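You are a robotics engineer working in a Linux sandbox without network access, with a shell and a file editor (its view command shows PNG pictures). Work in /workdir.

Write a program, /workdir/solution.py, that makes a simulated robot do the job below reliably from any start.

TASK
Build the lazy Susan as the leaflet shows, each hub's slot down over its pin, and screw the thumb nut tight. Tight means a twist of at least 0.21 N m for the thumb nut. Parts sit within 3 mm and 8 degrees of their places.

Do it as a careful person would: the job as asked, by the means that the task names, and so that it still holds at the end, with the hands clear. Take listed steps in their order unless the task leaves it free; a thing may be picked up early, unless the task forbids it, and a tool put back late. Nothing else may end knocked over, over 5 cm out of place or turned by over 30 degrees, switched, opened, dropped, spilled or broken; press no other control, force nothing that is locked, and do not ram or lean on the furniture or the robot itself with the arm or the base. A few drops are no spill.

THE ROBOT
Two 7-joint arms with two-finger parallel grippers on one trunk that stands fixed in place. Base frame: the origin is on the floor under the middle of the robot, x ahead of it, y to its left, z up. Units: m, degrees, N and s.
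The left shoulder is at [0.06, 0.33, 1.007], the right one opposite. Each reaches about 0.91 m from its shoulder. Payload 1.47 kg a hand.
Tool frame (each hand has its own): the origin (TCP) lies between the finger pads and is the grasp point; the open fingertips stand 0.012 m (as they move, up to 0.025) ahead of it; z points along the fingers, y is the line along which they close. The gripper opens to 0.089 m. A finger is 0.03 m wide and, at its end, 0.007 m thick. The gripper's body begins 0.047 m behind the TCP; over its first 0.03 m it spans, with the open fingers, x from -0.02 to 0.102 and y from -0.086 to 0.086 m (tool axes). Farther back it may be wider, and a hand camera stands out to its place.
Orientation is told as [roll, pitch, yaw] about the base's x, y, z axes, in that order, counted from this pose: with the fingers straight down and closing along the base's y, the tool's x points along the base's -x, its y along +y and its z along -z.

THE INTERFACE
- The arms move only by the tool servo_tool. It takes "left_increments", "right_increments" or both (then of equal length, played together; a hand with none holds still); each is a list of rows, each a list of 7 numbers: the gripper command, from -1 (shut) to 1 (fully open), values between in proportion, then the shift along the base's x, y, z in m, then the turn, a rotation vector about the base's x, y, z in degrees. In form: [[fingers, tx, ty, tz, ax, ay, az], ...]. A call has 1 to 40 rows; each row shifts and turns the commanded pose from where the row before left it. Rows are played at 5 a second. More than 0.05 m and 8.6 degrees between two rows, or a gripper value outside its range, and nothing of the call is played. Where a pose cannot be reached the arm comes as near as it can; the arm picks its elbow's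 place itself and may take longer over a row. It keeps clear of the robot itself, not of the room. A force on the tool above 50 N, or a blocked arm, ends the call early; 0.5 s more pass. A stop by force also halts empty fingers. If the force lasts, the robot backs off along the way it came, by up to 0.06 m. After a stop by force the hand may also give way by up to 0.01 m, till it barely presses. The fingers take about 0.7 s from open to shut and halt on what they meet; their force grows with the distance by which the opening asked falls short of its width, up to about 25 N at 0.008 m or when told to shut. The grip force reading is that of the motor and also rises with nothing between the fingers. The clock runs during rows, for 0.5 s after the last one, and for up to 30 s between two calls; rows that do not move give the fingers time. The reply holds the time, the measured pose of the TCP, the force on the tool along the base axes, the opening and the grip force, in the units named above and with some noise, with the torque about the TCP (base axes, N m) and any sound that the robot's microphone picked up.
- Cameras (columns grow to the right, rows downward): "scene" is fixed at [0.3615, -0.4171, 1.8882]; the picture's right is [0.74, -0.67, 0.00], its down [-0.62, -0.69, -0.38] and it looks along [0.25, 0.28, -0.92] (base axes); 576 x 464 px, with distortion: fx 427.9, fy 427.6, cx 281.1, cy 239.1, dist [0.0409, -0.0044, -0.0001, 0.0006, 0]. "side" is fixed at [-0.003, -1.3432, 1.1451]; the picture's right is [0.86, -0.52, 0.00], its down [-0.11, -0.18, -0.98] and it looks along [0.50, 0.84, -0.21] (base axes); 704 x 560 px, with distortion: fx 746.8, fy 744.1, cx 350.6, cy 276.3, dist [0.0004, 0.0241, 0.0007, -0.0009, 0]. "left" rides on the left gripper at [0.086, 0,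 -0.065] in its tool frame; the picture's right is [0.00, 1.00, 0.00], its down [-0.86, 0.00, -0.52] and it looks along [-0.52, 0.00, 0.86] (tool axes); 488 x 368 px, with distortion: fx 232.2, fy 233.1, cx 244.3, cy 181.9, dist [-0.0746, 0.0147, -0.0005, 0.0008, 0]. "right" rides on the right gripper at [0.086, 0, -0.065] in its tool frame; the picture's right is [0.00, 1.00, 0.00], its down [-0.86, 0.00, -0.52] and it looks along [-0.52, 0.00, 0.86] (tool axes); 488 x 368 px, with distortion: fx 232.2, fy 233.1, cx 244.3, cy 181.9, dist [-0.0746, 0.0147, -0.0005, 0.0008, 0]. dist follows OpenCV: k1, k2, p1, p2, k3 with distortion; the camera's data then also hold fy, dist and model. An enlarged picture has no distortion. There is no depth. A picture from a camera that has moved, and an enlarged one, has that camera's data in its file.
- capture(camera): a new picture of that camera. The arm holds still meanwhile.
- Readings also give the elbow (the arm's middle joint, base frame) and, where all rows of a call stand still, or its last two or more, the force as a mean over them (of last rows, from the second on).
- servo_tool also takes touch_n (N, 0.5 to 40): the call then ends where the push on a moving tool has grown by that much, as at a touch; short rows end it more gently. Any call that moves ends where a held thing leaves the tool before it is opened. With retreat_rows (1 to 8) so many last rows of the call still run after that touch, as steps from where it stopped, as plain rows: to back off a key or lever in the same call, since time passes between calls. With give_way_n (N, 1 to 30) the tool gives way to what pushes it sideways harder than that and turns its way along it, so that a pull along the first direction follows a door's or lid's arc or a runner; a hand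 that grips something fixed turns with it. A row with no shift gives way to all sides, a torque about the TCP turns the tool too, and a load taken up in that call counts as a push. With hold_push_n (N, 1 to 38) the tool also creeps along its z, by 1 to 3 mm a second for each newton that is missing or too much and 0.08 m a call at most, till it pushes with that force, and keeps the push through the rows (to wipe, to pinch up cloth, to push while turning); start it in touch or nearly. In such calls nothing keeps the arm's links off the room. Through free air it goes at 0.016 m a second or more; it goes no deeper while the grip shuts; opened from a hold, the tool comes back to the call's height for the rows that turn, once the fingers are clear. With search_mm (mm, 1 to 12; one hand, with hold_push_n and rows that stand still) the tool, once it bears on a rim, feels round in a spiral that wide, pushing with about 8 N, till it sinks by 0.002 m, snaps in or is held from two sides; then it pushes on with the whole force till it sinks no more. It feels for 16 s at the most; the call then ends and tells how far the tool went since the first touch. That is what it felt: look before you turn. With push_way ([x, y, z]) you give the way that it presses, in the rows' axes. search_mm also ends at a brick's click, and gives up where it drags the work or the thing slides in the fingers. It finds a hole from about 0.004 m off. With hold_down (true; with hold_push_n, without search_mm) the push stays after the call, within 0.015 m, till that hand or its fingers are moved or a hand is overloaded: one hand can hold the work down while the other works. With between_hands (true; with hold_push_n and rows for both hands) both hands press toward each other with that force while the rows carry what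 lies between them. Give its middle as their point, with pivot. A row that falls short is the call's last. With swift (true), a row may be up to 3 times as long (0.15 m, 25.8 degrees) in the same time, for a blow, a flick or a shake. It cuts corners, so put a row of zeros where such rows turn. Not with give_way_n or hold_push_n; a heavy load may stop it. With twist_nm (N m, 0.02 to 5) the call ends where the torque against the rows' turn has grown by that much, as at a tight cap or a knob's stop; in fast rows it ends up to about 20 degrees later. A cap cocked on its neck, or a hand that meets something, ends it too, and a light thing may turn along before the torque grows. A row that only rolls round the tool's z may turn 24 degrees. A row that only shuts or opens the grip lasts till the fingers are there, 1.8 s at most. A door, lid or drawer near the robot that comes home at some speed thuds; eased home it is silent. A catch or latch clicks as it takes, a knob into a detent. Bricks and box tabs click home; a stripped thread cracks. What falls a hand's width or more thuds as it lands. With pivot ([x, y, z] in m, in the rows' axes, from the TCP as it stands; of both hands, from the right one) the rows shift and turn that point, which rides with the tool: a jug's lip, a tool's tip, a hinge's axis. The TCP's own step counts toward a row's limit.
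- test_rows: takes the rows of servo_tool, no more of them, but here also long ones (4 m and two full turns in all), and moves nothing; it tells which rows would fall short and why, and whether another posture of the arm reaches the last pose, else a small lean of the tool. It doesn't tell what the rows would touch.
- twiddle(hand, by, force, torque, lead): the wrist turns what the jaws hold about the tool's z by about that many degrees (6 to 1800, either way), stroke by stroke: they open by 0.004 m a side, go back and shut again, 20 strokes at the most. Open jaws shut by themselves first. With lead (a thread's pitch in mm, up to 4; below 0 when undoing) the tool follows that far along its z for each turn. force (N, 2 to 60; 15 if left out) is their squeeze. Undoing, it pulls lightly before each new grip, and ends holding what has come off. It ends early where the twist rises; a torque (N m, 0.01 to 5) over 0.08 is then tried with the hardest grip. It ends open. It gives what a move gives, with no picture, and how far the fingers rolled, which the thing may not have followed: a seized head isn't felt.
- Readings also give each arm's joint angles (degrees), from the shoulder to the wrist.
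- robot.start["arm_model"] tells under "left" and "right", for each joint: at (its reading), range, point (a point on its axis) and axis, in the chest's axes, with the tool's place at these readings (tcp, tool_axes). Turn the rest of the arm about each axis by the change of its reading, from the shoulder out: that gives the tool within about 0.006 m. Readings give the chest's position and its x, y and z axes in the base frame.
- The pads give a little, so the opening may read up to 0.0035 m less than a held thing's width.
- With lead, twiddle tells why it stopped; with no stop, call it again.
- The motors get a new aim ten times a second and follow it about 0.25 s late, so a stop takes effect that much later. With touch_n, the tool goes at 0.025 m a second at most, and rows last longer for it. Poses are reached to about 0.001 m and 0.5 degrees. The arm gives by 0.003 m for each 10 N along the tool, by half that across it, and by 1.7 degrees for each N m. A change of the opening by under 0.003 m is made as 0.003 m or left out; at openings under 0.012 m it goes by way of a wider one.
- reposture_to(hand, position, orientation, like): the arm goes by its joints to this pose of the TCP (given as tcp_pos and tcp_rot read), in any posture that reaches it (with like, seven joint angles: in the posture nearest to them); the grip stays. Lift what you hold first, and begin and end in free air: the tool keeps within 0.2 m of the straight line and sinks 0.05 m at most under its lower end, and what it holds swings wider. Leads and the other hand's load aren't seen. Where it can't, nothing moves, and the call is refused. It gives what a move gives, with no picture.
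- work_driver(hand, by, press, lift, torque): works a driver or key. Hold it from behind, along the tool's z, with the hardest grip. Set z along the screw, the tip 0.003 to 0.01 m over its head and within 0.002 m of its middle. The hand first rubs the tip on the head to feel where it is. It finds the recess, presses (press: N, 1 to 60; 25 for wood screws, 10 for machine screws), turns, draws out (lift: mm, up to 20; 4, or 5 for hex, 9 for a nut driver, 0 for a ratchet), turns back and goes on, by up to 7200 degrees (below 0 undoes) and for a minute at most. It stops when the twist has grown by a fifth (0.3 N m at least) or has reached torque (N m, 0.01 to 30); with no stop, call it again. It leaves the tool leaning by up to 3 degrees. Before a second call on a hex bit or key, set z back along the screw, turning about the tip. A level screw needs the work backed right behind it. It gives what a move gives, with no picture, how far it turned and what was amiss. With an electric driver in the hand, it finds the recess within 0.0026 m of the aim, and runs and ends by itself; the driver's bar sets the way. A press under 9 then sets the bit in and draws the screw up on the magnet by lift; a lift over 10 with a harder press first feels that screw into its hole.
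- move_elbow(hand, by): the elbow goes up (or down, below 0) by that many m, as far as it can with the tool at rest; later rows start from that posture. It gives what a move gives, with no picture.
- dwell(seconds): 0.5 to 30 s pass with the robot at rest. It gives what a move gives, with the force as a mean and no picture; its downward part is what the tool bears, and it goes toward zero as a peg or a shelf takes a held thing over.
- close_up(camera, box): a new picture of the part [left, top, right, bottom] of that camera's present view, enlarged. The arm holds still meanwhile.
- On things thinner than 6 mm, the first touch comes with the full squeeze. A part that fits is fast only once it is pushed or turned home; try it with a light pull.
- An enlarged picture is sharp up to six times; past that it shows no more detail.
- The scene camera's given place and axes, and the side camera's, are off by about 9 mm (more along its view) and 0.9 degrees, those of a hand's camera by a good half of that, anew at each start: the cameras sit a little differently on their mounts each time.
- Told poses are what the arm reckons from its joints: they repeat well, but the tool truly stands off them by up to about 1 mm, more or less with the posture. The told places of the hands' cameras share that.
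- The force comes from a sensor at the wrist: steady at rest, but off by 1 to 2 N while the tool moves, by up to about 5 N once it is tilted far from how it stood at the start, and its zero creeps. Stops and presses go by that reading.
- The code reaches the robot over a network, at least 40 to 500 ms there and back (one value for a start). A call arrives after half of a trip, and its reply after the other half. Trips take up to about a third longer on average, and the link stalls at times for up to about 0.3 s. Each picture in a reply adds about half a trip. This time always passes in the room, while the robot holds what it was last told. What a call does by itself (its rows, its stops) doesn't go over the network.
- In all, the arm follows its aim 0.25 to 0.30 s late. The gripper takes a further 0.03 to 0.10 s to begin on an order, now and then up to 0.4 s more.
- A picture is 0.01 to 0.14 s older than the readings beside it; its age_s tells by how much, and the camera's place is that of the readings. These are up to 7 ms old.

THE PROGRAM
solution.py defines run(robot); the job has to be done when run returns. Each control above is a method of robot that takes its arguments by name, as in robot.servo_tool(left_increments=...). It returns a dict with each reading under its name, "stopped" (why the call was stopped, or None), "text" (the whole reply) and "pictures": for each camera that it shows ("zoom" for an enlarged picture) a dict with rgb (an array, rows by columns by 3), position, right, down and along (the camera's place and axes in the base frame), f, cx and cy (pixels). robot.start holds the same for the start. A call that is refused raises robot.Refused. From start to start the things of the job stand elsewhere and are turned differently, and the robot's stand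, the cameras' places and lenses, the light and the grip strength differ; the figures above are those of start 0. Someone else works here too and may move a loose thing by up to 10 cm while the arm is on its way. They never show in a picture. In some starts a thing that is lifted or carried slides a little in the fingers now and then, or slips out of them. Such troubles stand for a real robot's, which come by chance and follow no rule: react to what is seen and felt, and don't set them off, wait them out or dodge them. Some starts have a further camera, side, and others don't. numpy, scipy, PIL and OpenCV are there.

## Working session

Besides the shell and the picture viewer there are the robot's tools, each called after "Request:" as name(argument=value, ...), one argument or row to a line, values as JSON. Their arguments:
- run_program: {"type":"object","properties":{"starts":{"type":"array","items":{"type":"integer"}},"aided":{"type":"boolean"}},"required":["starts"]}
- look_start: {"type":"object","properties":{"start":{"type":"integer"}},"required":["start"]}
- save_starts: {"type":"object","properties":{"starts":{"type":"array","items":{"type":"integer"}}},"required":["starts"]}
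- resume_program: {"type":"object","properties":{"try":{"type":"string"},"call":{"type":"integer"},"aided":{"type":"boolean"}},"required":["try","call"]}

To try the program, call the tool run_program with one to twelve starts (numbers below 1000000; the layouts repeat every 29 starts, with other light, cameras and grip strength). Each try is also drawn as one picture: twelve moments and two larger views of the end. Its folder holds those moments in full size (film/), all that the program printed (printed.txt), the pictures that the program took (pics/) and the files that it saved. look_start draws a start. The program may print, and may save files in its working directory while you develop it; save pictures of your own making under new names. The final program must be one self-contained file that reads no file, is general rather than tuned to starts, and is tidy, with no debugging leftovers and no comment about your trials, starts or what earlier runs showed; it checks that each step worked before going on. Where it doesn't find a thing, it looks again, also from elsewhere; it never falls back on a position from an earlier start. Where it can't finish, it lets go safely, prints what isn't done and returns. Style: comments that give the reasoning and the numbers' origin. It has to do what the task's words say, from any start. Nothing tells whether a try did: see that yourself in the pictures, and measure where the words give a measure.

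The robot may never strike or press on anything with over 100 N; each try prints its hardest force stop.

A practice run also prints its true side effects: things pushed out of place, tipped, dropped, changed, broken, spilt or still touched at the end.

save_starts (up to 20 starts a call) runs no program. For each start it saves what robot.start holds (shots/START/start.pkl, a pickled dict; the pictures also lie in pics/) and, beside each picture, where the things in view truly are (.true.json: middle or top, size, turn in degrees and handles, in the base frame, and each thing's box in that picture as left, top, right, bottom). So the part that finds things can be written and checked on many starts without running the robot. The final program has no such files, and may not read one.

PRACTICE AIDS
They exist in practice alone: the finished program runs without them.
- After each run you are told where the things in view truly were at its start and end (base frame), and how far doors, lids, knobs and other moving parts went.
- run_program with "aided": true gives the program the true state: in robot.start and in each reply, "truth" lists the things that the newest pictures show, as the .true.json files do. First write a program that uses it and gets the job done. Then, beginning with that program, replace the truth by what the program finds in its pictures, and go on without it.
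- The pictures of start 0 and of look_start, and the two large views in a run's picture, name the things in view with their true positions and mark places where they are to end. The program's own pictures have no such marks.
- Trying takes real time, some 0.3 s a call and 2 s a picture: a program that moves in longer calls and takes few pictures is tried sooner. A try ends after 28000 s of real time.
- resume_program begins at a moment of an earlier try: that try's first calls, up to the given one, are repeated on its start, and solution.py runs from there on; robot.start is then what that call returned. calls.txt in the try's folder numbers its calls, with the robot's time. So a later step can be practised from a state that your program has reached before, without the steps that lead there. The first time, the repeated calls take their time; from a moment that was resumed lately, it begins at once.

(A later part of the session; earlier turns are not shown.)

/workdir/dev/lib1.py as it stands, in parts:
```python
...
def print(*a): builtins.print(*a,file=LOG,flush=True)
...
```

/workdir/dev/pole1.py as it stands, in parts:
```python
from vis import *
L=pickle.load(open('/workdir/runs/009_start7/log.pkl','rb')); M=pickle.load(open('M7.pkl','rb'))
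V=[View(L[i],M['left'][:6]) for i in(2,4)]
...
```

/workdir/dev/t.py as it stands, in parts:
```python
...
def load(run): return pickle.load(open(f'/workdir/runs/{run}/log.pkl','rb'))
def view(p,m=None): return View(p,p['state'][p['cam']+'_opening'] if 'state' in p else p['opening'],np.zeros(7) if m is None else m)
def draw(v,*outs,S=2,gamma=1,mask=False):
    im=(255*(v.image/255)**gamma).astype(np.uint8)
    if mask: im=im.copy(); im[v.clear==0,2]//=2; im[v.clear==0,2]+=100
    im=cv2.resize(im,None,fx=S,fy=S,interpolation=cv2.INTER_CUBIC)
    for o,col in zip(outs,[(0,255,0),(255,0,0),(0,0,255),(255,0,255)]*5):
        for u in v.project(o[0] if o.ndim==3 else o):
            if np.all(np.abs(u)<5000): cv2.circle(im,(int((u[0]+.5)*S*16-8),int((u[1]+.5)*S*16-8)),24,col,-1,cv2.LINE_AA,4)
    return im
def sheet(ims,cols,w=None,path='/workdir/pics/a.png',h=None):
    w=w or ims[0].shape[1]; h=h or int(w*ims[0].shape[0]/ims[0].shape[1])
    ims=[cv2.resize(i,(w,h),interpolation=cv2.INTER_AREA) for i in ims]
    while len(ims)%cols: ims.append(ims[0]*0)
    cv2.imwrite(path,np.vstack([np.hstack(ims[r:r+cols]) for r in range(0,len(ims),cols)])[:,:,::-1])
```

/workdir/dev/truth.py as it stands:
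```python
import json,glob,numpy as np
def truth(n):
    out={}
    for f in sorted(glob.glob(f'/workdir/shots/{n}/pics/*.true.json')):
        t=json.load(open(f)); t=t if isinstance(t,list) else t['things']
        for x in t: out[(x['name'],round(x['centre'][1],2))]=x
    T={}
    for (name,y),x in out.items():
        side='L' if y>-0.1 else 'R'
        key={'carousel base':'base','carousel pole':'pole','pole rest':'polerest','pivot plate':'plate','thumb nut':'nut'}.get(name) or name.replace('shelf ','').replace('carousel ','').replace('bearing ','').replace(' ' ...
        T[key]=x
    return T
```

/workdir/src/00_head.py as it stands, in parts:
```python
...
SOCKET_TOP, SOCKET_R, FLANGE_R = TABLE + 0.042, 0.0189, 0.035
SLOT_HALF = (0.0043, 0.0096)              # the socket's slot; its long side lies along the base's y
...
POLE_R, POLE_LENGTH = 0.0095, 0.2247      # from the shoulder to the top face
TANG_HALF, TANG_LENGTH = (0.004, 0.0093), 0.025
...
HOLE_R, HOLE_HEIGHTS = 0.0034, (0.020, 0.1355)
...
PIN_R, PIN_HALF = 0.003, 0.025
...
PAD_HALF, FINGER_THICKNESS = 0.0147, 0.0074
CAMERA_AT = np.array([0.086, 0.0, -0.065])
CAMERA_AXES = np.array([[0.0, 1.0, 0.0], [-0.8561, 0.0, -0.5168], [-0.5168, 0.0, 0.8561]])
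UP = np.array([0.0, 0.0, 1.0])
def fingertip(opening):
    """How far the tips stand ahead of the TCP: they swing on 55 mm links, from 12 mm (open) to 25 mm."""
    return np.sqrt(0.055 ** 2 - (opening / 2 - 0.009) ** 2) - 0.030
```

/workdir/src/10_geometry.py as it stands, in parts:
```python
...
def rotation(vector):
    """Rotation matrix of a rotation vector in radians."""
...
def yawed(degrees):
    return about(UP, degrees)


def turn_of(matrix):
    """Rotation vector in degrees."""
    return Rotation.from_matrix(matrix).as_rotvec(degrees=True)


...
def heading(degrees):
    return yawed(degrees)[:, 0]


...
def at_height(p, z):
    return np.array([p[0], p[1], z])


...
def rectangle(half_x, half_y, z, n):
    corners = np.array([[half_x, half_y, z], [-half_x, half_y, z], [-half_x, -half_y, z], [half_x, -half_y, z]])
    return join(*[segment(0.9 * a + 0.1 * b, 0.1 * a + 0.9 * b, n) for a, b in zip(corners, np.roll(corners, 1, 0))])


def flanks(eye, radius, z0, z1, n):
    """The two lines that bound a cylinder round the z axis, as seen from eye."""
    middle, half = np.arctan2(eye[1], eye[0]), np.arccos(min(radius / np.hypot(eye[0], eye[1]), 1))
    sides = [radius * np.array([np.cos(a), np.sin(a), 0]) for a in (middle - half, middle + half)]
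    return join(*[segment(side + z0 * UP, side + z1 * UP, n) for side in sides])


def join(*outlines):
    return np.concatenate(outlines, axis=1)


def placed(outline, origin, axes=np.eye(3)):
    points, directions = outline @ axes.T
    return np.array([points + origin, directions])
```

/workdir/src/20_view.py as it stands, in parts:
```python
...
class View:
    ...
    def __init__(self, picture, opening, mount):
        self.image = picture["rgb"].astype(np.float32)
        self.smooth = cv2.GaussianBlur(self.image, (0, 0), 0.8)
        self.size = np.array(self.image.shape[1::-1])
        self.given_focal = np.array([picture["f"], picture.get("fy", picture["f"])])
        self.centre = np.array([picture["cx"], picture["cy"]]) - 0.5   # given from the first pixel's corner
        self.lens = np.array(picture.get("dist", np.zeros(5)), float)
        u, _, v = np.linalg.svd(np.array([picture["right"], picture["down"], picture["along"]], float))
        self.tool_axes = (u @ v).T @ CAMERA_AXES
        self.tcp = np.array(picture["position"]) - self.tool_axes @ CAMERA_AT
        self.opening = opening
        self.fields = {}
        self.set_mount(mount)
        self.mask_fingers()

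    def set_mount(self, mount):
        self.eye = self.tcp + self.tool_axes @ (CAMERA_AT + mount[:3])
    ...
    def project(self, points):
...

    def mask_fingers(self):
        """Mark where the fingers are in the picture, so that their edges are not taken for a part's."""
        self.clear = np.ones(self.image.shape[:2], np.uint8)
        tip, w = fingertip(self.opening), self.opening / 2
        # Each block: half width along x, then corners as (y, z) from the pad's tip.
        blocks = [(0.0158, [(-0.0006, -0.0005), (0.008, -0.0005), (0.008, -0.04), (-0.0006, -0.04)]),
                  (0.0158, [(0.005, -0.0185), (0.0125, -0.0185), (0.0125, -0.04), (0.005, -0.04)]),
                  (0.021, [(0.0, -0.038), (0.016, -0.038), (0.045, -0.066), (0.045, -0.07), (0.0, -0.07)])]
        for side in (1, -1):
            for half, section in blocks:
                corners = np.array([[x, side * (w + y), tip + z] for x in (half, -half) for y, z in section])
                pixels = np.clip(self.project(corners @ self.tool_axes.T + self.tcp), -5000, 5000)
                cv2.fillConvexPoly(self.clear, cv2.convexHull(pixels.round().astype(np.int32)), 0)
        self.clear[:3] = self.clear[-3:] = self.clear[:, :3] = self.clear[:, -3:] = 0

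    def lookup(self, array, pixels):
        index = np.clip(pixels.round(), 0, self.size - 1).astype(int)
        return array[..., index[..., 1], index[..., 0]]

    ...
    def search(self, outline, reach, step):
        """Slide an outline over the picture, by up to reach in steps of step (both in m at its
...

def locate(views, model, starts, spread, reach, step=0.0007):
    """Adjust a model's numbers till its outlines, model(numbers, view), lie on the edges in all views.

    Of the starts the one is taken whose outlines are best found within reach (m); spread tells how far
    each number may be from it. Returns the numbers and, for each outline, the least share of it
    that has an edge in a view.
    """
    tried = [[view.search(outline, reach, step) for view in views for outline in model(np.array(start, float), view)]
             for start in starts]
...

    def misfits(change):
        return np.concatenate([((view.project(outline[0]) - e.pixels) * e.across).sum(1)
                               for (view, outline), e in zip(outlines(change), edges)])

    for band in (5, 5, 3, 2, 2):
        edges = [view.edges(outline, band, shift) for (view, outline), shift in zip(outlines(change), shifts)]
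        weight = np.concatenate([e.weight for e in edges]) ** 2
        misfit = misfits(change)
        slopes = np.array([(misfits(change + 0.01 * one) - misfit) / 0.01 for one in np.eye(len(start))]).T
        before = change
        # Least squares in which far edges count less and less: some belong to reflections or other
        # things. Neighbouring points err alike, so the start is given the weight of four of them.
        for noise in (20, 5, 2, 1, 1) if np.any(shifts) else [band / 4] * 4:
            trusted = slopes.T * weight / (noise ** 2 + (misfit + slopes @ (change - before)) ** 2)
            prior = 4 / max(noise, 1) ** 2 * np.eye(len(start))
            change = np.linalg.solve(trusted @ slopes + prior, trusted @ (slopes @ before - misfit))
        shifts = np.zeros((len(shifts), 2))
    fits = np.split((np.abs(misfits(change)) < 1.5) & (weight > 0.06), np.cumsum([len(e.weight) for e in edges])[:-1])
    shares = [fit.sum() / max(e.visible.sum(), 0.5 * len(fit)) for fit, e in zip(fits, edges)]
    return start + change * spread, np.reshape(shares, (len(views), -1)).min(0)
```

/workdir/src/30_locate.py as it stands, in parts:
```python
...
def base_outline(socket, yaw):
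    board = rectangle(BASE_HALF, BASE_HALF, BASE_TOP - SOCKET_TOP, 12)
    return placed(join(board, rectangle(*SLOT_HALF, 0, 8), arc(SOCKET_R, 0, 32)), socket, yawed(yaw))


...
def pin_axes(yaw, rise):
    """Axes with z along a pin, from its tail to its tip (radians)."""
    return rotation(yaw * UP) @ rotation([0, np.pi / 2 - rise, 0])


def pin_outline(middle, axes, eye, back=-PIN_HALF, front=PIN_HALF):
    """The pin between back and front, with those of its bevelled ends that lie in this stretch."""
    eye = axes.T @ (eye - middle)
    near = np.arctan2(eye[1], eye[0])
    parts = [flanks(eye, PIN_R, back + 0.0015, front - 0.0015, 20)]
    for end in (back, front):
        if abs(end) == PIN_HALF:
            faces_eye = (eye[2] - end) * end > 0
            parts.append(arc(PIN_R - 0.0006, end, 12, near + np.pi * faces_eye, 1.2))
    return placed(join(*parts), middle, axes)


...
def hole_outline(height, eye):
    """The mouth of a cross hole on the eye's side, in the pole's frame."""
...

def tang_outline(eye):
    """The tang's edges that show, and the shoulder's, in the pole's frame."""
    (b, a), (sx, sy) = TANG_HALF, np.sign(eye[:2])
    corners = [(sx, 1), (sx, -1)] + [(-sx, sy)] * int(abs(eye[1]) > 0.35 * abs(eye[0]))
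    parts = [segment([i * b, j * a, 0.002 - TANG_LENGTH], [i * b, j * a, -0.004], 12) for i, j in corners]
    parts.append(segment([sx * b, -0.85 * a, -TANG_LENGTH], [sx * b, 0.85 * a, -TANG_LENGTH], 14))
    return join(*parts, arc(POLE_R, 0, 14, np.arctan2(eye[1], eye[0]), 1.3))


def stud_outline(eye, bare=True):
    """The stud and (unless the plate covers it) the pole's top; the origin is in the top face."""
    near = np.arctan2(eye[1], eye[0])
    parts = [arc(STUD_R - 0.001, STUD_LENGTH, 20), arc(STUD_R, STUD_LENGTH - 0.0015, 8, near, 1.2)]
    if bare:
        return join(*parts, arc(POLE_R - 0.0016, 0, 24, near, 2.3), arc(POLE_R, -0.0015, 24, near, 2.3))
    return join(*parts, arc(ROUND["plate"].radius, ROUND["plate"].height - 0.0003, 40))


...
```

```bash
cd /workdir; cat > dev/v1.py <<'E'
exec(open('/workdir/dev/t.py').read())
ims=[]
for run,idx in (('009_start7',(0,2,4)),('011_start7',(2,4)),('019_start7',(3,4)),('020_start7',(0,2)),('022_start7',(0,4)),('012_start7',(3,))):
    L=load(run)
    for i in idx:
        p=L[i]; im=p['rgb'].copy(); im=cv2.resize(im,(488,368)); cv2.putText(im,f"{run[:3]} {i}{p['cam'][0]} {p['tag']}",(4,16),0,0.55,(255,255,0),1); ims.append(im)
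sheet(ims,4,400)
E
python3 dev/v1.py; python3 -c "
import pickle
print(pickle.load(open('/workdir/dev/M7.pkl','rb')))
M=pickle.load(open('/workdir/dev/M.pkl','rb')); print(M[(7,'left')],M[(7,'right')])"
```

```text
{'right': array([-3.69752733e-03,  6.99642954e-04,  9.66371214e-04, -6.50248669e-03,
        1.02391601e-03,  4.24845395e-03,  7.37594015e-01, -1.05062826e-01,
        7.81401539e-01, -3.57734784e-02,  9.73508431e-03,  4.41746790e-03,
        1.88772864e-02]), 'left': array([-0.00185689,  0.00305818,  0.00411479,  0.00509872, -0.00593945,
       -0.00098294,  0.73679669, -0.10672714,  0.7817606 , -0.03736033,
        0.00974577,  0.00441865,  0.01884072])}
[-0.00112866  0.00283582  0.00280847  0.00422368 -0.00688205 -0.00042871
  0.00370987] [-0.00276188  0.00060494  0.00108002 -0.0058069  -0.0003977   0.00462758
  0.00334503]
```

View /workdir/pics/a.png

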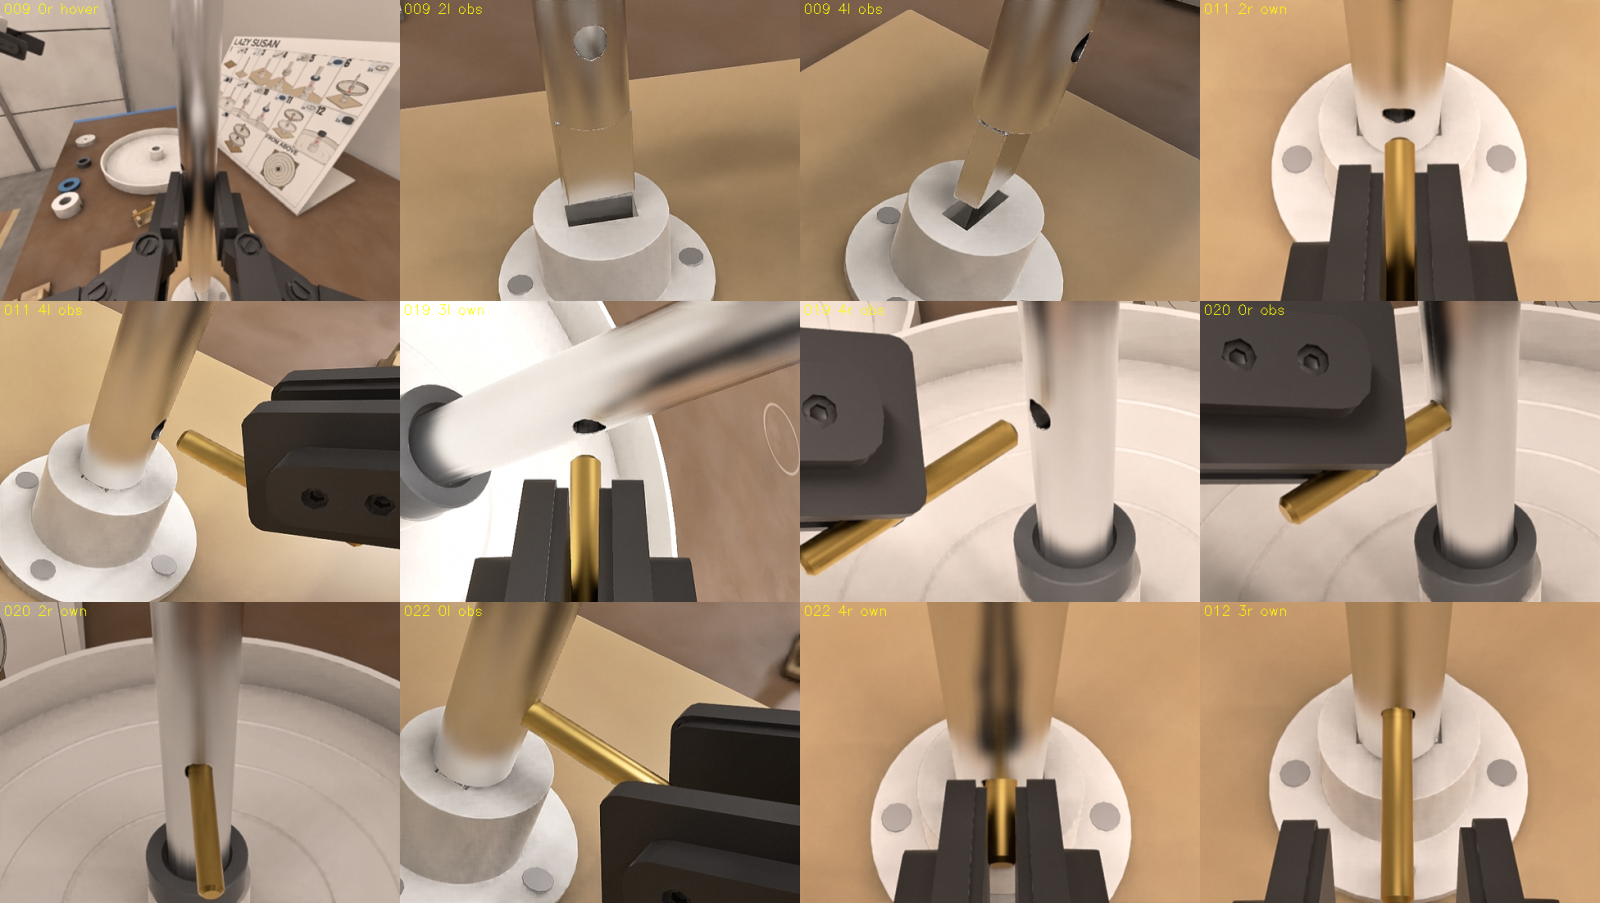

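```bash
cd /workdir; cat runs/030_start3/log.txt | cut -c1-130 | head -14; cat runs/009_start7/log.txt | cut -c1-150; cat runs/010_start7/log.txt | cut -c1-170;  sed -n '/^def run/,$p' runs/010_start7/solution.py; python3 - <<'E'
import pickle
L=pickle.load(open('/workdir/runs/030_start3/log.pkl','rb'))
for p in L[:12]: print(p['state'][p['cam']+'_tcp_rot'],end=' ')
print(L[0]['state'].keys())
E
```

```text
repo l [0.4997 0.3598 0.8903] 0.5 [0.2, 0.1, 0.1] 0.0 0.0887 [ -6  10 168 -58] 
repo r [ 0.4996 -0.4809  0.89  ] 1.0 [0.2, -1.8, 1.2] 0.23 0.0887 [-19  12 162 -56] 
survey l [0.5    0.3599 0.8903] 0.3 [0.2, 0.4, 0.0] -0.04 0.0887 [ -6  10 168 -58] 
survey r [ 0.4996 -0.4809  0.89  ] 1.0 [0.2, -1.8, 1.2] 0.23 0.0887 [-19  12 162 -56] 
survey l [0.5095 0.1196 0.8898] 0.7 [0.2, 0.4, 0.2] -0.03 0.0887 [ 22  16 156 -54] 
survey r [ 0.5009 -0.2514  0.8901] 1.7 [0.9, -1.3, 1.4] 0.18 0.0887 [  9  10 167 -57] 
cal r [ 0.7205 -0.1185  0.8222] 0.7 [0.5, -1.7, 2.2] 0.24 0.05 [ 10  46 113 -39] 
cal r [ 0.7329 -0.1291  0.9034] 1.5 [0.1, -2.0, 0.8] 0.25 0.0887 [ 49  43 102 -24] 
cal r [ 0.6836 -0.1288  0.8428] 1.4 [0.4, -1.6, 2.3] 0.2 0.0195 [-19  46 116 -32] 
pole r [ 0.5112 -0.1014  0.8803] 0.5 [0.7, -2.0, 1.7] 0.28 0.0885 [ 19  20 153 -56] 
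pin r [ 0.5623 -0.3048  0.8307] 0.8 [0.7, -1.5, 1.2] 0.2 0.0495 [  1  30 152 -63] 
pinz r [ 0.5623 -0.3048  0.8307] 0.8 [0.7, -1.5, 1.2] 0.2 0.0495 [  1  30 152 -63] 
hub r [ 0.5724 -0.3875  0.8306] 0.6 [0.3, -1.5, 1.1] 0.2 0.0885 [-17  31 149 -60] 
hubz r [ 0.5724 -0.3875  0.8306] 0.6 [0.3, -1.5, 1.1] 0.2 0.0885 [-17  31 149 -60] 
repo right t 9.2 [ 0.5578 -0.1001  0.9092] err [-0.2 -0.1  0. ] [0.  0.  0.1] F [-0.1, 0.0, 0.0] M [-0.01, 0.0, 0.01] o 0.0888 0.0 [ 21  34   2  77   
 right t 10.8 [ 0.5745 -0.0988  0.8055] err [-0.5 -0.3 -0.7] [ 0.  -0.1  0.1] F [-0.1, -0.2, -0.2] M [0.02, -0.01, -0.02] o 0.0319 0.0 [ 21  44   1  7
 right t 13.0 [ 0.5643 -0.0989  0.7763] err [0.2 0.6 0.2] [ 0.1 -0.2  0.2] F [-0.1, 0.0, 0.0] M [0.0, -0.02, 0.01] o 0.0319 0.0 [ 22  44   1  83   5  
grip right t 14.8 [ 0.5644 -0.099   0.7767] err [0.3 0.5 0.6] [ 0.1 -0.2  0.1] F [0.0, 0.0, 0.2] M [-0.01, 0.0, 0.0] o 0.0188 28.3 [ 22  44   1  83   
 right t 17.0 [ 0.5639 -0.0993  0.8061] err [-0.2  0.2 -0. ] [ 0.1 -0.2  0.1] F [0.1, 0.0, -1.4] M [0.01, 0.02, -0.01] o 0.0188 27.9 [ 22  42   1  82 
 right t 19.6 [ 0.5639 -0.0994  0.9759] err [-0.2  0.1 -0.2] [ 0.1 -0.2  0.2] F [-0.2, 0.0, -1.3] M [0.0, -0.04, 0.0] o 0.0188 27.8 [ 22  35   1  65  
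 right t 22.8 [ 0.5642 -0.0995  0.9763] err [ 0.1 -0.   0.2] [-0.   0.1  0.2] F [0.1, 0.0, -1.5] M [0.0, 0.02, -0.02] o 0.0188 28.1 [ 24  24  11  85 -
 right t 25.8 [ 0.5639 -0.0994  0.9764] err [-0.2  0.1  0.3] [-0.1 -0.1 -0.1] F [0.1, -0.1, -1.5] M [0.01, 0.0, 0.0] o 0.0188 28.1 [ 11   5  17 116 -1
 right t 29.0 [ 0.6708 -0.122   0.9823] err [-0.1 -0.2  0.3] [-0.   0.   0.1] F [-0.1, -0.1, -1.0] M [-0.04, -0.02, -0.03] o 0.0188 28.2 [ -21   30   
 right t 30.8 [ 0.7304 -0.1222  0.9817] err [-0.5 -0.4 -0.3] [-0.   0.   0.1] F [-0.3, 0.0, -1.4] M [-0.02, -0.03, -0.05] o 0.0188 27.7 [ -17   40   2
 right t 32.7 [ 0.7306 -0.1221  0.9256] err [-0.3 -0.3  0.1] [-0.  0. -0.] F [-0.2, 0.1, -1.4] M [-0.01, -0.03, -0.03] o 0.0188 28.0 [ -17   46   22  
 left t 35.6 [0.5801 0.0005 0.8999] err [ 0.1  0.5 -0.1] [ 0.3 -0.   0.5] F [-0.5, -0.2, -0.2] M [-0.01, -0.05, 0.05] o 0.0888 0.0 [ 34  28   7 133  2
 left t 37.3 [ 0.6207 -0.089   0.7996] err [ 0.7  1.  -0.4] [0.  0.1 0.1] F [-0.5, -0.1, -0.3] M [-0.01, -0.05, 0.02] o 0.0888 0.0 [ 50  57   1  98  4
 left t 40.5 [0.7001 0.0184 0.8102] err [ 0.1 -1.6  0.2] [ 0.1 -0.1 -0. ] F [-0.6, -0.5, -0.2] M [0.01, -0.05, 0.08] o 0.0888 0.0 [  2  57  16 101 -40
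 right t 42.4 [ 0.7292 -0.1214  0.9206] err [0.1 0.1 0.2] [-0.   0.  -0.1] F [0.0, -0.2, -1.4] M [-0.02, -0.03, 0.01] o 0.0188 28.1 [ -17   44   24   97  102   61 -146] 
 right t 44.2 [ 0.7294 -0.1216  0.9162] err [ 0.3 -0.1 -0.2] [-0. -0.  0.] F [0.0, 0.0, -1.3] M [-0.02, -0.02, 0.0] o 0.0188 28.0 [ -17   45   23   97  102   61 -146] 
 right t 45.5 [ 0.7295 -0.1216  0.9126] err [ 0.4 -0.1  0.2] [0. 0. 0.] F [-0.2, 0.0, -1.2] M [-0.04, -0.02, -0.02] o 0.0188 27.9 [ -17   45   23   96  102   61 -146] 
 right t 47.0 [ 0.7296 -0.1216  0.9087] err [ 0.5 -0.1  0.3] [ 0.  -0.  -0.1] F [-0.3, 0.1, -1.3] M [-0.03, -0.01, -0.03] o 0.0188 27.7 [ -17   46   23   96  102   61 -14
 right t 48.4 [ 0.7293 -0.1215  0.9045] err [0.2 0.  0.1] [-0.   0.1 -0.1] F [-0.1, -0.1, -1.3] M [-0.02, -0.02, 0.01] o 0.0188 27.7 [ -17   46   23   96  102   61 -147] 
 right t 49.7 [ 0.7291 -0.1217  0.9007] err [-0.  -0.2  0.3] [ 0.   0.  -0.1] F [-0.1, 0.1, -1.3] M [-0.02, -0.02, -0.02] o 0.0188 27.8 [ -17   47   23   96  102   61 -14
 right t 51.1 [ 0.7296 -0.1215  0.8972] err [0.5 0.  0.8] [-0.  0.  0.] F [-0.2, 0.1, -1.2] M [-0.02, -0.02, -0.02] o 0.0188 28.1 [ -17   47   23   96  102   61 -148] 
 right t 52.5 [ 0.7293 -0.1218  0.8934] err [ 0.2 -0.3  1. ] [ 0.   0.  -0.1] F [-0.3, -0.2, -0.9] M [-0.03, -0.01, -0.02] o 0.0188 28.3 [ -17   48   23   96  102   61 -1
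 right t 53.9 [ 0.7295 -0.1218  0.8934] err [ 0.4 -0.3  5. ] [0. 0. 0.] F [-1.9, -1.2, 4.2] M [-0.04, 0.09, 0.02] o 0.0188 27.9 [ -17   48   23   95  102   61 -148] 
 right t 56.1 [ 0.7295 -0.1218  0.8933] err [ 0.4 -0.3  8.9] [ 0.  -0.   0.1] F [-2.8, -2.2, 9.1] M [-0.02, 0.14, 0.04] o 0.0188 27.9 [ -17   48   23   95  102   62 -148]
grip right t 58.1 [ 0.7294 -0.1219  0.8933] err [ 0.3 -0.4  8.9] [ 0.1 -0.   0. ] F [0.0, 0.0, 0.0] M [0.0, -0.04, 0.0] o 0.0501 0.1 [ -17   48   23   95  102   62 -148] 
 right t 59.3 [ 0.7055 -0.1651  0.8856] err [-0.8  0.9  1.2] [ 0.   0.  -0.1] F [-0.2, 0.2, -0.1] M [0.02, -0.03, -0.03] o 0.0501 0.1 [ -21   45   21  102  100   66 -150]
 left t 62.6 [0.5508 0.151  0.9496] err [ 0.8  1.  -0.4] [-0.3 -0.1 -0. ] F [-0.7, -0.4, 0.0] M [0.01, -0.04, 0.07] o 0.0888 0.1 [  4   4   9 154 -16 -39   6] 
 right t 64.2 [ 0.6566 -0.2662  0.9149] err [ 0.3 -0.2  0.5] [ 0.   0.  -0.1] F [-0.2, 0.1, 0.0] M [0.0, -0.04, -0.03] o 0.0501 0.1 [ -32   36   17  111   92   76 -147] 
repo right t 68.9 [ 0.6003 -0.2698  0.8999] err [ 0.3  0.2 -0.1] [ 0.1  0.2 -0. ] F [0.1, -0.3, 0.0] M [0.03, -0.01, 0.04] o 0.0501 0.0 [  4  17   1 149  -4 -46   1] 
 right t 70.2 [ 0.6396 -0.2687  0.7973] err [-0.1  0.1  0.3] [ 0.1  0.  -0. ] F [0.0, -0.2, -0.1] M [0.0, -0.05, 0.02] o 0.0888 0.1 [  4  42   1 135  -4 -56   0] 
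 right t 72.2 [ 0.6593 -0.2662  0.8031] err [ 0.2 -0.1  0.1] [ 0.2  0.  -0.2] F [-0.2, -0.4, -0.3] M [0.06, -0.05, 0.01] o 0.0888 0.0 [  2  28   4 124  -5  -1   1] 
 right t 75.0 [ 0.6573 -0.2939  0.7981] err [0.6 0.1 1.1] [ 0.1 -0.1  0.1] F [0.0, -0.1, 0.1] M [0.0, -0.01, 0.0] o 0.0888 0.0 [-75  87  71 114 -40  23 -64] 
 right t 77.8 [ 0.5995 -0.2009  0.8807] err [-0.5 -0.9  0.7] [0.  0.1 0.2] F [0.0, -0.3, -0.2] M [0.04, -0.04, 0.06] o 0.0888 0.0 [-15  33  46 140  39 -59 -33] 
 right t 79.5 [ 0.6397 -0.1055  0.801 ] err [-0.3 -0.5  1. ] [ 0.   0.  -0.1] F [0.1, -0.4, -0.1] M [0.04, -0.03, 0.05] o 0.0888 0.0 [  6  57  38 113  45 -66 -39] 
 right t 82.0 [ 0.6792 -0.1047  1.0407] err [-0.8  0.3  0.7] [0.1 0.1 0.1] F [-0.2, -0.3, -0.3] M [0.02, -0.07, 0.04] o 0.0888 0.1 [  2  32  47  95  84 -51 -80] 
 right t 83.6 [ 0.7202 -0.1051  1.0605] err [ 0.2 -0.1  0.5] [0.1 0.2 0.1] F [-0.5, -0.1, -0.2] M [0.0, -0.11, 0.0] o 0.0888 0.0 [  5  39  46  78  89 -52 -95] 
def run(robot):
    b=Bot(robot); T=robot.start['truth']
    h='right'
    p,R=b.pose(h); c=p+0.018*R[:,2]; R2=rz(-5.2)@R
    b.move(h,c-0.018*R2[:,2]+[0,0,-0.005],R2,step=0.003)
    b.zoom('left',[0.7376,-0.1051,0.80],0.05,'obs')
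    for k in range(8):
        r=b.by(h,[0,0,-0.004],step=0.002,touch_n=6,hold=0)
        if r['stopped']: break
    b.zoom('left',[0.7376,-0.1051,0.80],0.05,'in')
    b.by(h,[0,0,-0.004],step=0.001,touch_n=12)
    b.grip(h,0.05)
    b.by(h,-0.05*R2[:,2])
    b.zoom('left',[0.7376,-0.1051,0.80],0.05,'free')
    b.move('left',[0.55,0.15,0.95],tool(-25,60))
    b.by(h,[-0.05,-0.1,0.03])
    b.repo(h,[0.6,-0.27,0.90],tool(8,60),seed=[10,30,0,110,0,-30,0])
    pin=np.array([0.674,-0.264,0.757])
    for az,pi,d in((8,60,0.04),(8,30,0.03),(60,60,0.04)):
        R=tool(az,pi); b.move(h,pin+[0,0,0.02]-d*R[:,2],R,g=1); b.zoom(h,pin,0.04,'pin')
    b.move(h,[0.6,-0.2,0.88],tool(0,60))
    b.move(h,[0.64,-0.105,0.80],tool(-2,60)); b.zoom(h,[0.7376,-0.1051,0.80],0.04,'hole')
    b.move(h,[0.68,-0.105,1.04],tool(-2,60)); b.zoom(h,[0.7376,-0.1051,1.01],0.04,'top')
    b.move(h,[0.72,-0.105,1.06],tool(-2,60)); b.zoom(h,[0.7376,-0.1051,1.01],0.04,'top')
    b.dump()
[0.1, 59.9, 179.8] [-0.4, 59.9, 169.5] [0.2, 60.2, 165.4] [-0.3, 60.0, -175.4] [0.2, 60.0, -159.8] [0.2, 60.0, 175.3] [-0.4, 60.0, -140.4] [0.2, 59.8, -164.8] [0.1, 60.0, 177.0] [0.1, 60.0, 177.0] [-0.1, 59.8, -175.3] [-0.1, 59.8, -175.3] dict_keys(['stopped', 'time', 'left_tcp_pos', 'left_tcp_rot', 'left_ft_force', 'left_moment', 'left_opening', 'left_grasp_force', 'left_joint angles', 'left_elbow', 'right_tcp_pos', 'right_tcp_rot', 'right_ft_force', 'right_moment', 'right_opening', 'right_grasp_force', 'right_joint angles', 'right_elbow', 'chest position', 'chest axes', 'truth'])
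```

```bash
cd /workdir; cat > dev/v1.py <<'E'
exec(open('/workdir/dev/t.py').read())
ims=[]
for n in (0,3,9,16):
    L=load(f'030_start{n}')
    p=[p for p in L if p['tag']=='pole'][0]; ims.append(cv2.resize(p['rgb'][120:368],None,fx=1.6,fy=1.6,interpolation=cv2.INTER_CUBIC))
sheet(ims,2)
E
python3 dev/v1.py; for n in 005 006 007 008; do python3 -c "
import pickle
try:
  L=pickle.load(open('/workdir/runs/${n}_start7/log.pkl','rb')); print('$n',[(i,p['cam'][0],p['tag']) for i,p in enumerate(L)])
except Exception as e: print(e)"; done
```

```text
[Errno 2] No such file or directory: '/workdir/runs/005_start7/log.pkl'
006 [(0, 'r', 'open'), (1, 'r', 'fl'), (2, 'r', 'fr'), (3, 'r', 'mv'), (4, 'r', 'mv'), (5, 'r', 'mv'), (6, 'r', 'mv'), (7, 'r', 'mv'), (8, 'r', 'mv'), (9, 'r', 'mv'), (10, 'r', 'mv'), (11, 'r', 'mv'), (12, 'r', 'mv'), (13, 'r', 'mv'), (14, 'r', 'f0.044'), (15, 'r', 'f0.02'), (16, 'r', 'f0'), (17, 'l', 'open'), (18, 'l', 'fl'), (19, 'l', 'fr'), (20, 'l', 'mv'), (21, 'l', 'mv'), (22, 'l', 'mv'), (23, 'l', 'mv'), (24, 'l', 'mv'), (25, 'l', 'mv'), (26, 'l', 'mv'), (27, 'l', 'mv'), (28, 'l', 'mv'), (29, 'l', 'mv'), (30, 'l', 'mv'), (31, 'l', 'f0.044'), (32, 'l', 'f0.02'), (33, 'l', 'f0')]
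[Errno 2] No such file or directory: '/workdir/runs/007_start7/log.pkl'
[Errno 2] No such file or directory: '/workdir/runs/008_start7/log.pkl'
```

View /workdir/pics/a.png

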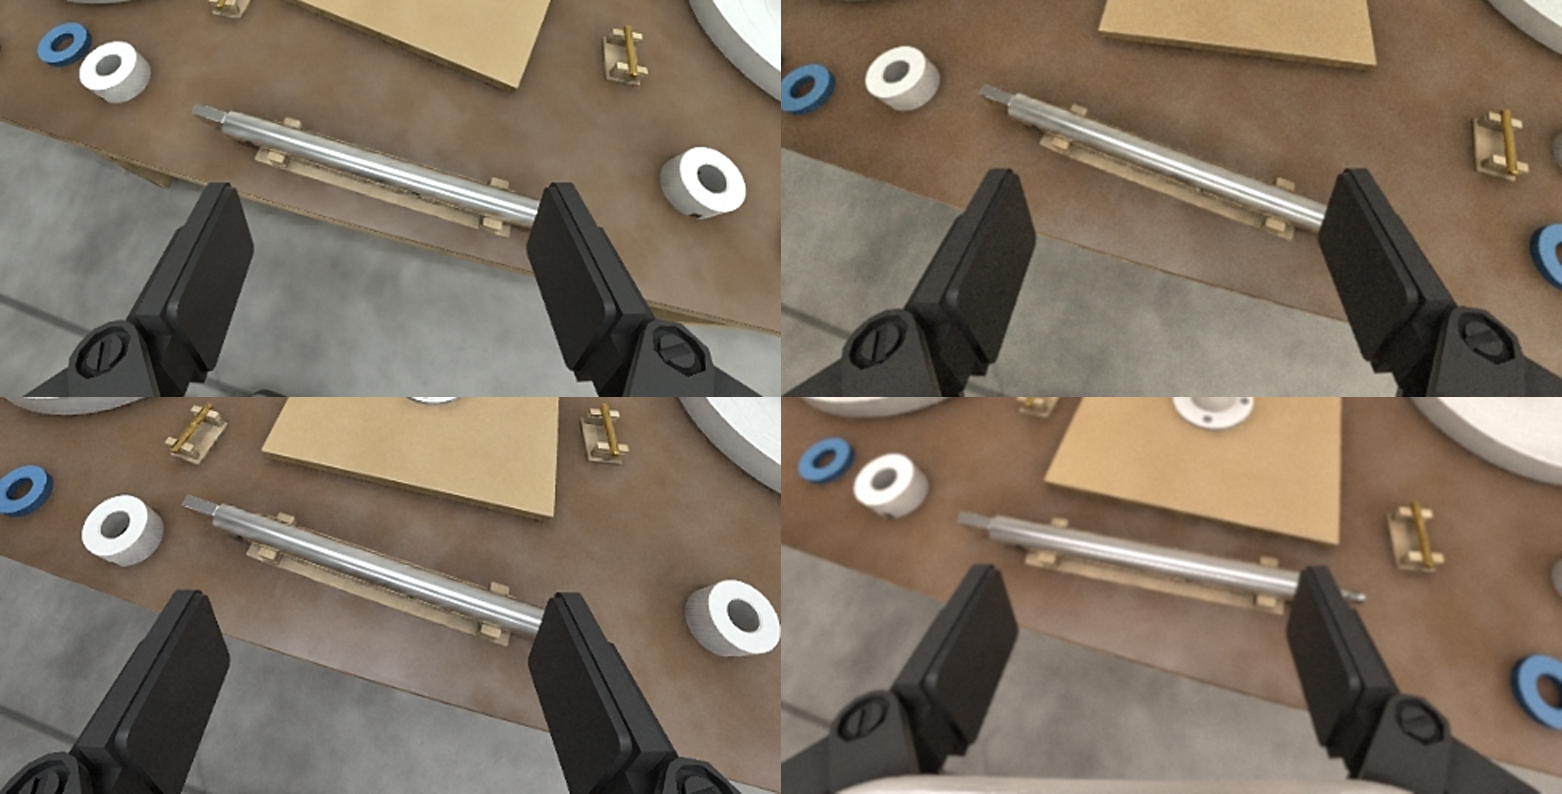

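```bash
cd /workdir; df -h . | tail -1; ls runs/030_start3 runs/030_start3/pics | head -50; du -sh runs/030_start3; cat runs/030_start3/calls.txt | head -8; cat runs/030_start3/printed.txt | head; cat runs/030_start3/pics/*003*.json | head -c 900
```

```text
/dev/vda        252G  2.1G   80G   3% /
runs/030_start3:
calls.txt
film
film.png
log.pkl
log.txt
pics
printed.txt
solution.py

runs/030_start3/pics:
000_left.json
000_left.png
000_right.json
000_right.png
000_scene.json
000_scene.png
000_side.json
000_side.png
004_left.json
004_left.png
005_right.json
005_right.png
009_left.json
009_left.png
010_right.json
010_right.png
012_right.json
012_right.png
014_right.json
014_right.png
017_right.json
017_right.png
020_right.json
020_right.png
022_right.json
022_right.png
023_zoom.json
023_zoom.png
025_right.json
025_right.png
026_zoom.json
026_zoom.png
029_right.json
029_right.png
031_right.json
031_right.png
034_left.json
034_left.png
036_left.json
24M	runs/030_start3
1 4.1 s reposture_to
2 8.1 s reposture_to
3 8.2 s capture
4 8.5 s capture
5 10.7 s servo_tool
6 13.4 s servo_tool
7 13.6 s capture
8 13.9 s capturecat: 'runs/030_start3/pics/*003*.json': No such file or directory
```

```bash
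cd /workdir; python3 - <<'E'
import re
s=open('src/20_view.py').read()
a=s.index('    def mask_fingers(self):'); b=s.index('    def lookup(self')
s=s[:a]+'''    def hide(self, corners):
        """Mark where a convex body is in the picture, so that its edges are not taken for a part's."""
        pixels = np.clip(self.project(corners), -5000, 5000)
        cv2.fillConvexPoly(self.clear, cv2.convexHull(pixels.round().astype(np.int32)), 0)

    def hide_finger(self, owner, side):
        """owner is a view of the hand to which the finger belongs."""
        tip, w = fingertip(owner.opening), owner.opening / 2
        for half, section in FINGER_BLOCKS:
            corners = np.array([[x, side * (w + y), tip + z] for x in (half, -half) for y, z in section])
            self.hide(corners @ owner.tool_axes.T + owner.tcp)

'''+s[b:]
s=s.replace('''        self.mask_fingers()

''','''        self.clear = np.pad(np.ones(self.size[::-1] - 6, np.uint8), 3)
        self.hide_finger(self, 1)
        self.hide_finger(self, -1)

''')
a=s.index('def locate(views'); b=s.index('    def misfits')
s=s[:a]+'''def locate(views, model, starts, spread, reach, step=0.0007, drift=0.0):
    """Adjust a model's numbers till its outlines, model(numbers, view), lie on the edges in all views.

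    Of the starts the one is taken whose outlines are best found within reach (m); spread tells how far
    each number may be from it, and drift how far the later views' places may be off against the first's.
    Returns the numbers and, for each outline, the least share of it that has an edge in a view.
    """
    tried = [[view.search(outline, reach, step) for view in views for outline in model(np.array(start, float), view)]
             for start in starts]
    best = int(np.argmax([sum(score for _, score in found) for found in tried]))
    start, n = np.array(starts[best], float), len(spread)
    shifts, change = [shift for shift, _ in tried[best]], np.zeros(n + 3 * (len(views) - 1))

    def outlines(change):
        offsets = np.r_[0, 0, 0, drift * change[n:]].reshape(-1, 3)
        return ((view, placed(outline, offset)) for view, offset in zip(views, offsets)
                for outline in model(start + change[:n] * spread, view))

'''+s[b:]
s=s.replace('for one in np.eye(len(start))]).T','for one in np.eye(len(change))]).T').replace('** 2 * np.eye(len(start))','** 2 * np.eye(len(change))').replace('return start + change * spread, np','return start + change[:n] * spread, np')
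open('src/20_view.py','w').write(s)
s=open('src/00_head.py').read()
s=s.replace('''CAMERA_AT =''','''# A finger's pad, back and links as blocks: half width along x, then corners as (y, z) from the pad's tip.
FINGER_BLOCKS = [(0.0158, [(-0.0006, -0.0005), (0.008, -0.0005), (0.008, -0.04), (-0.0006, -0.04)]),
                 (0.0158, [(0.005, -0.0185), (0.0125, -0.0185), (0.0125, -0.04), (0.005, -0.04)]),
                 (0.021, [(0.0, -0.038), (0.016, -0.038), (0.045, -0.066), (0.045, -0.07), (0.0, -0.07)])]
CAMERA_AT =''')
open('src/00_head.py','w').write(s)
s=open('src/30_locate.py').read()
s=s.replace("parts.append(arc(PIN_R - 0.0006, end, 12, near + np.pi * faces_eye, 1.2))","parts.append(arc(PIN_R - 0.0009, end, 12, near + np.pi * faces_eye, 1.2))")
s=s.replace('''def tang_outline(eye):''','''def pole_at_hole(centre, yaw, eye):
    axes = rotation(yaw * UP)
    eye = axes.T @ (eye - centre)
    return placed(join(hole_outline(0, eye), flanks(eye, POLE_R, -0.012, 0.02, 14)), centre, axes)


def locate_pin_at_hole(own, other, hole, yaw, middle, axes):
    """A held pin and the hole before it, seen by the holding hand and by the other one.
    Returns the hole's middle and yaw, the pin's middle and axes, and the lesser share."""
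    def pin(x):
        return middle + own.tool_axes @ x[4:7], rotation(own.tool_axes @ x[7:]) @ axes

    def model(x, v):
        return [pole_at_hole(x[:3], x[3], v.eye), pin_outline(*pin(x), v.eye, back=-0.008)]

    other.hide_finger(own, np.sign((other.eye - own.tcp) @ own.tool_axes[:, 1]))
    starts = [np.r_[hole, np.radians(yaw), 0, 0, 0, 0, np.radians(tip), 0] for tip in (0, -5, 5, -10, 10, -16, 16)]
    x, shares = locate([own, other], model, starts, [0.003, 0.003, 0.001, 0.03, 0.004, 0.0004, 0.004, 0.004, 0.06, 0.004],
                       0.006, 0.0003, drift=0.001)
    return x[:3], np.degrees(x[3]), *pin(x), shares.min()


def locate_pin_in_hole(view, hole, yaw, depths):
    """A pin that sticks in its hole by about one of the depths, hanging as far as its play lets it.
    Returns the hole's middle, the pin's middle and axes, and the share."""
    def pin(x):
        mouth = at_height(x, hole[2] - HOLE_R + PIN_R) - POLE_R * heading(yaw)
        axes = pin_axes(x[3], droop(x[2]))
        return mouth + (x[2] - PIN_HALF) * axes[:, 2], axes

    def model(x, v):
        centre = at_height(x, hole[2])
        eye = v.eye - centre
        return [join(placed(flanks(eye, POLE_R, -0.012, 0.02, 8), centre), placed(arc(POLE_R, HOLE_R, 6, np.radians(yaw + 180), 0.2), centre),
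                     pin_outline(*pin(x), v.eye, front=PIN_HALF - x[2]))]

    starts = [[*hole[:2], depth, np.radians(yaw + skew)] for depth in depths for skew in (0, -3, 3, -6, 6)]
    x, (share,) = locate([view], model, starts, [0.001, 0.002, 0.004, 0.05], 0.003, 0.0003)
    return at_height(x, hole[2]), *pin(x), share


def droop(depth):
    """A pin has about 1 mm of play over the length that is in the hole. Once its middle is in, it lies level."""
    return 0.001 / np.clip(depth, 0.006, 2 * POLE_R) * np.clip((PIN_HALF + 0.002 - depth) / 0.004, 0, 1)


def tang_outline(eye):''')
s=s.replace('''def stud_outline(''','''def locate_tang(views, shoulder, axes, socket, yaw):
    """The held pole's lower end and the socket under it, from two sides.
    Returns the shoulder's place and the pole's axes, the socket's place and yaw, and the lesser share."""
    def model(x, v):
        turned = rotation(x[3:6]) @ axes
        eye = turned.T @ (v.eye - x[:3])
        pole = join(tang_outline(eye), hole_outline(HOLE_HEIGHTS[0], eye), flanks(eye, POLE_R, 0.002, 0.04, 14))
        return [placed(pole, x[:3], turned), placed(join(rectangle(*SLOT_HALF, 0, 8), arc(SOCKET_R, 0, 32)), x[6:9], rotation(x[9] * UP))]

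    starts = [np.r_[shoulder, 0, 0, np.radians(turn), socket, np.radians(yaw)] for turn in (0, -5, 5, -10, 10)]
    x, shares = locate(views, model, starts, [0.005] * 3 + [0.02, 0.02, 0.1] + [0.003, 0.003, 0.001, 0.01], 0.015, 0.0004, drift=0.0007)
    return x[:3], rotation(x[3:6]) @ axes, x[6:9], np.degrees(x[9]), shares.min()


def stud_outline(''')
open('src/30_locate.py','w').write(s)
E
cat > dev/p2.py <<'E'
exec(open('/workdir/dev/t.py').read())
M=pickle.load(open('/workdir/dev/M.pkl','rb'))
V=lambda p:view(p,M[(7,p['cam'])])
ims=[]
rng=np.random.default_rng(0)
S=np.array([0.7376,-0.1051,0.782])
# tang
L=load('009_start7'); 
for k in range(5):
    vs=[V(L[2]),V(L[4])]; t=time.time()
    sh,ax,so,yaw,share=locate_tang(vs,S+[0,0,0.033]+rng.normal(size=3)*[.002,.002,.005],yawed(-2),S+rng.normal(size=3)*.001,-2)
    print('tang',(sh-TANG_LENGTH*ax[:,2]-so)*1e3,turn_of(ax),round(yaw,1),round(share,2),round(time.time()-t,1))
for v in vs:
    eye=ax.T@(v.eye-sh); ims.append(draw(v,placed(join(tang_outline(eye), hole_outline(HOLE_HEIGHTS[0], eye), flanks(eye, POLE_R, 0.002, 0.04, 14)),sh,ax),base_outline(so,yaw)))
for run,i,j,z,gap in(('011_start7',2,4,0.802,0.006),('019_start7',3,4,0.9175,0.005)):
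    L=load(run); H=at_height(S,z)
    for k in range(5):
        own,oth=V(L[i]),V(L[j]); t=time.time()
        h,yaw,m,ax,share=locate_pin_at_hole(own,oth,H+rng.normal(size=3)*[.0015,.0015,0],-2,H-heading(-2)*(POLE_R+PIN_HALF+gap)+own.tool_axes@(rng.normal(size=3)*[.002,0,.002]),pin_axes(np.radians(-2),0))
        print(run,h,round(yaw,1),(m+PIN_HALF*ax[:,2]-h+POLE_R*heading(yaw))*1e3,ax[:,2],round(share,2),round(time.time()-t,1))
    for v in(own,oth): ims.append(draw(v,pole_at_hole(h,np.radians(yaw),v.eye),pin_outline(m,ax,v.eye,back=-0.008),mask=True))
for run,i,z,d in(('012_start7',3,0.802,0.012),('020_start7',2,0.9175,0.012),('022_start7',-1,0.802,0.034)):
    L=load(run); H=at_height(S,z)
    for k in range(4):
        v=V(L[i]); t=time.time(); h,m,ax,share=locate_pin_in_hole(v,H+rng.normal(size=3)*[.0005,.001,0],-2,d+rng.normal()*.002+np.array([0,-.004,.004]))
        print(run,h,(m-h)*1e3,ax[:,2],round(share,2),round(time.time()-t,1))
    ims.append(draw(v,pole_at_hole(h,np.radians(-2),v.eye),pin_outline(m,ax,v.eye),mask=True))
sheet(ims,3,520,h=392)
E
python3 dev/p2.py
```

```text
tang [0.081  0.1084 7.8232] [-0.0959 -0.0842  3.2909] -2.0 0.86 1.3
tang [0.0834 0.0825 7.8224] [-0.0907 -0.0656  3.2754] -2.0 0.84 1.1
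tang [0.0785 0.0987 7.8333] [-0.0878 -0.0713  3.2908] -2.0 0.84 1.1
tang [0.0818 0.0906 7.8219] [-0.0842 -0.0663  3.2846] -2.0 0.84 1.1
tang [0.0811 0.0937 7.8229] [-0.0927 -0.0716  3.2876] -2.0 0.84 1.0
011_start7 [ 0.7382 -0.1053  0.8019] -2.5 [-5.8731 -0.0198  0.2033] [ 0.9993 -0.0357 -0.0055] 0.54 0.4
011_start7 [ 0.7382 -0.1053  0.8019] -2.5 [-5.8704 -0.0232  0.1972] [ 0.9993 -0.0357 -0.0052] 0.54 0.3
011_start7 [ 0.7382 -0.1054  0.8018] -2.5 [-5.8715 -0.0232  0.2019] [ 0.9994 -0.0357 -0.0041] 0.54 0.4
011_start7 [ 0.7382 -0.1054  0.8018] -2.5 [-5.8743 -0.0224  0.2086] [ 0.9994 -0.0357 -0.0038] 0.54 0.3
011_start7 [ 0.7381 -0.1053  0.8019] -2.5 [-5.8717 -0.0174  0.2062] [ 0.9993 -0.0358 -0.0054] 0.54 0.3
019_start7 [ 0.7369 -0.1062  0.9171] -2.0 [-6.5911  0.6428 -0.5542] [ 0.9996 -0.0276  0.0054] 0.62 0.2
019_start7 [ 0.737  -0.1062  0.9171] -2.0 [-6.5961  0.641  -0.5517] [ 0.9996 -0.0276  0.0054] 0.62 0.2
019_start7 [ 0.737  -0.1062  0.9171] -1.9 [-6.5989  0.6398 -0.5507] [ 0.9996 -0.0276  0.0054] 0.62 0.2
019_start7 [ 0.7369 -0.1061  0.9172] -2.0 [-6.5847  0.6477 -0.5557] [ 0.9996 -0.0275  0.0054] 0.62 0.2
019_start7 [ 0.737  -0.1062  0.9171] -2.0 [ 0.6109 -0.4827  0.4636] [ 0.9995 -0.0306  0.0038] 0.69 0.2
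012_start7 [ 0.7379 -0.1049  0.802 ] [-26.1315   1.0937  -2.4359] [ 0.9916 -0.0454  0.1213] 0.97 0.0
012_start7 [ 0.7379 -0.1049  0.802 ] [-26.1582   1.1039  -2.4463] [ 0.9915 -0.046   0.1218] 0.97 0.1
012_start7 [ 0.7379 -0.1049  0.802 ] [-26.4609   1.1112  -2.5677] [ 0.9909 -0.0455  0.1266] 0.97 0.1
012_start7 [ 0.7379 -0.1049  0.802 ] [-22.8749   0.9481  -1.5622] [ 0.9952 -0.0459  0.0864] 0.95 0.1
020_start7 [ 0.7374 -0.1052  0.9175] [-18.4015  -0.0935  -0.9558] [0.9969 0.0476 0.0622] 0.88 0.1
020_start7 [ 0.7374 -0.1052  0.9175] [-18.4054  -0.0934  -0.9562] [0.9969 0.0475 0.0622] 0.88 0.0
020_start7 [ 0.7375 -0.1052  0.9175] [-18.4151  -0.0934  -0.9571] [0.9969 0.0475 0.0623] 0.88 0.0
020_start7 [ 0.7375 -0.1052  0.9175] [-21.2982  -0.2874  -1.3009] [0.9957 0.0522 0.076 ] 0.84 0.1
022_start7 [ 0.7383 -0.1053  0.802 ] [ 0.2334  0.1655 -0.4   ] [ 0.9999 -0.0171  0.    ] 0.89 0.1
022_start7 [ 0.7383 -0.1052  0.802 ] [ 0.2271  0.3074 -0.4   ] [ 1.     -0.0025  0.    ] 0.89 0.1
022_start7 [ 0.7382 -0.1052  0.802 ] [ 0.2378  0.2391 -0.4   ] [ 1.     -0.0095  0.    ] 0.93 0.1
022_start7 [ 0.7383 -0.1051  0.802 ] [ 0.2107  0.3403 -0.4   ] [1.     0.0009 0.    ] 0.88 0.1
```

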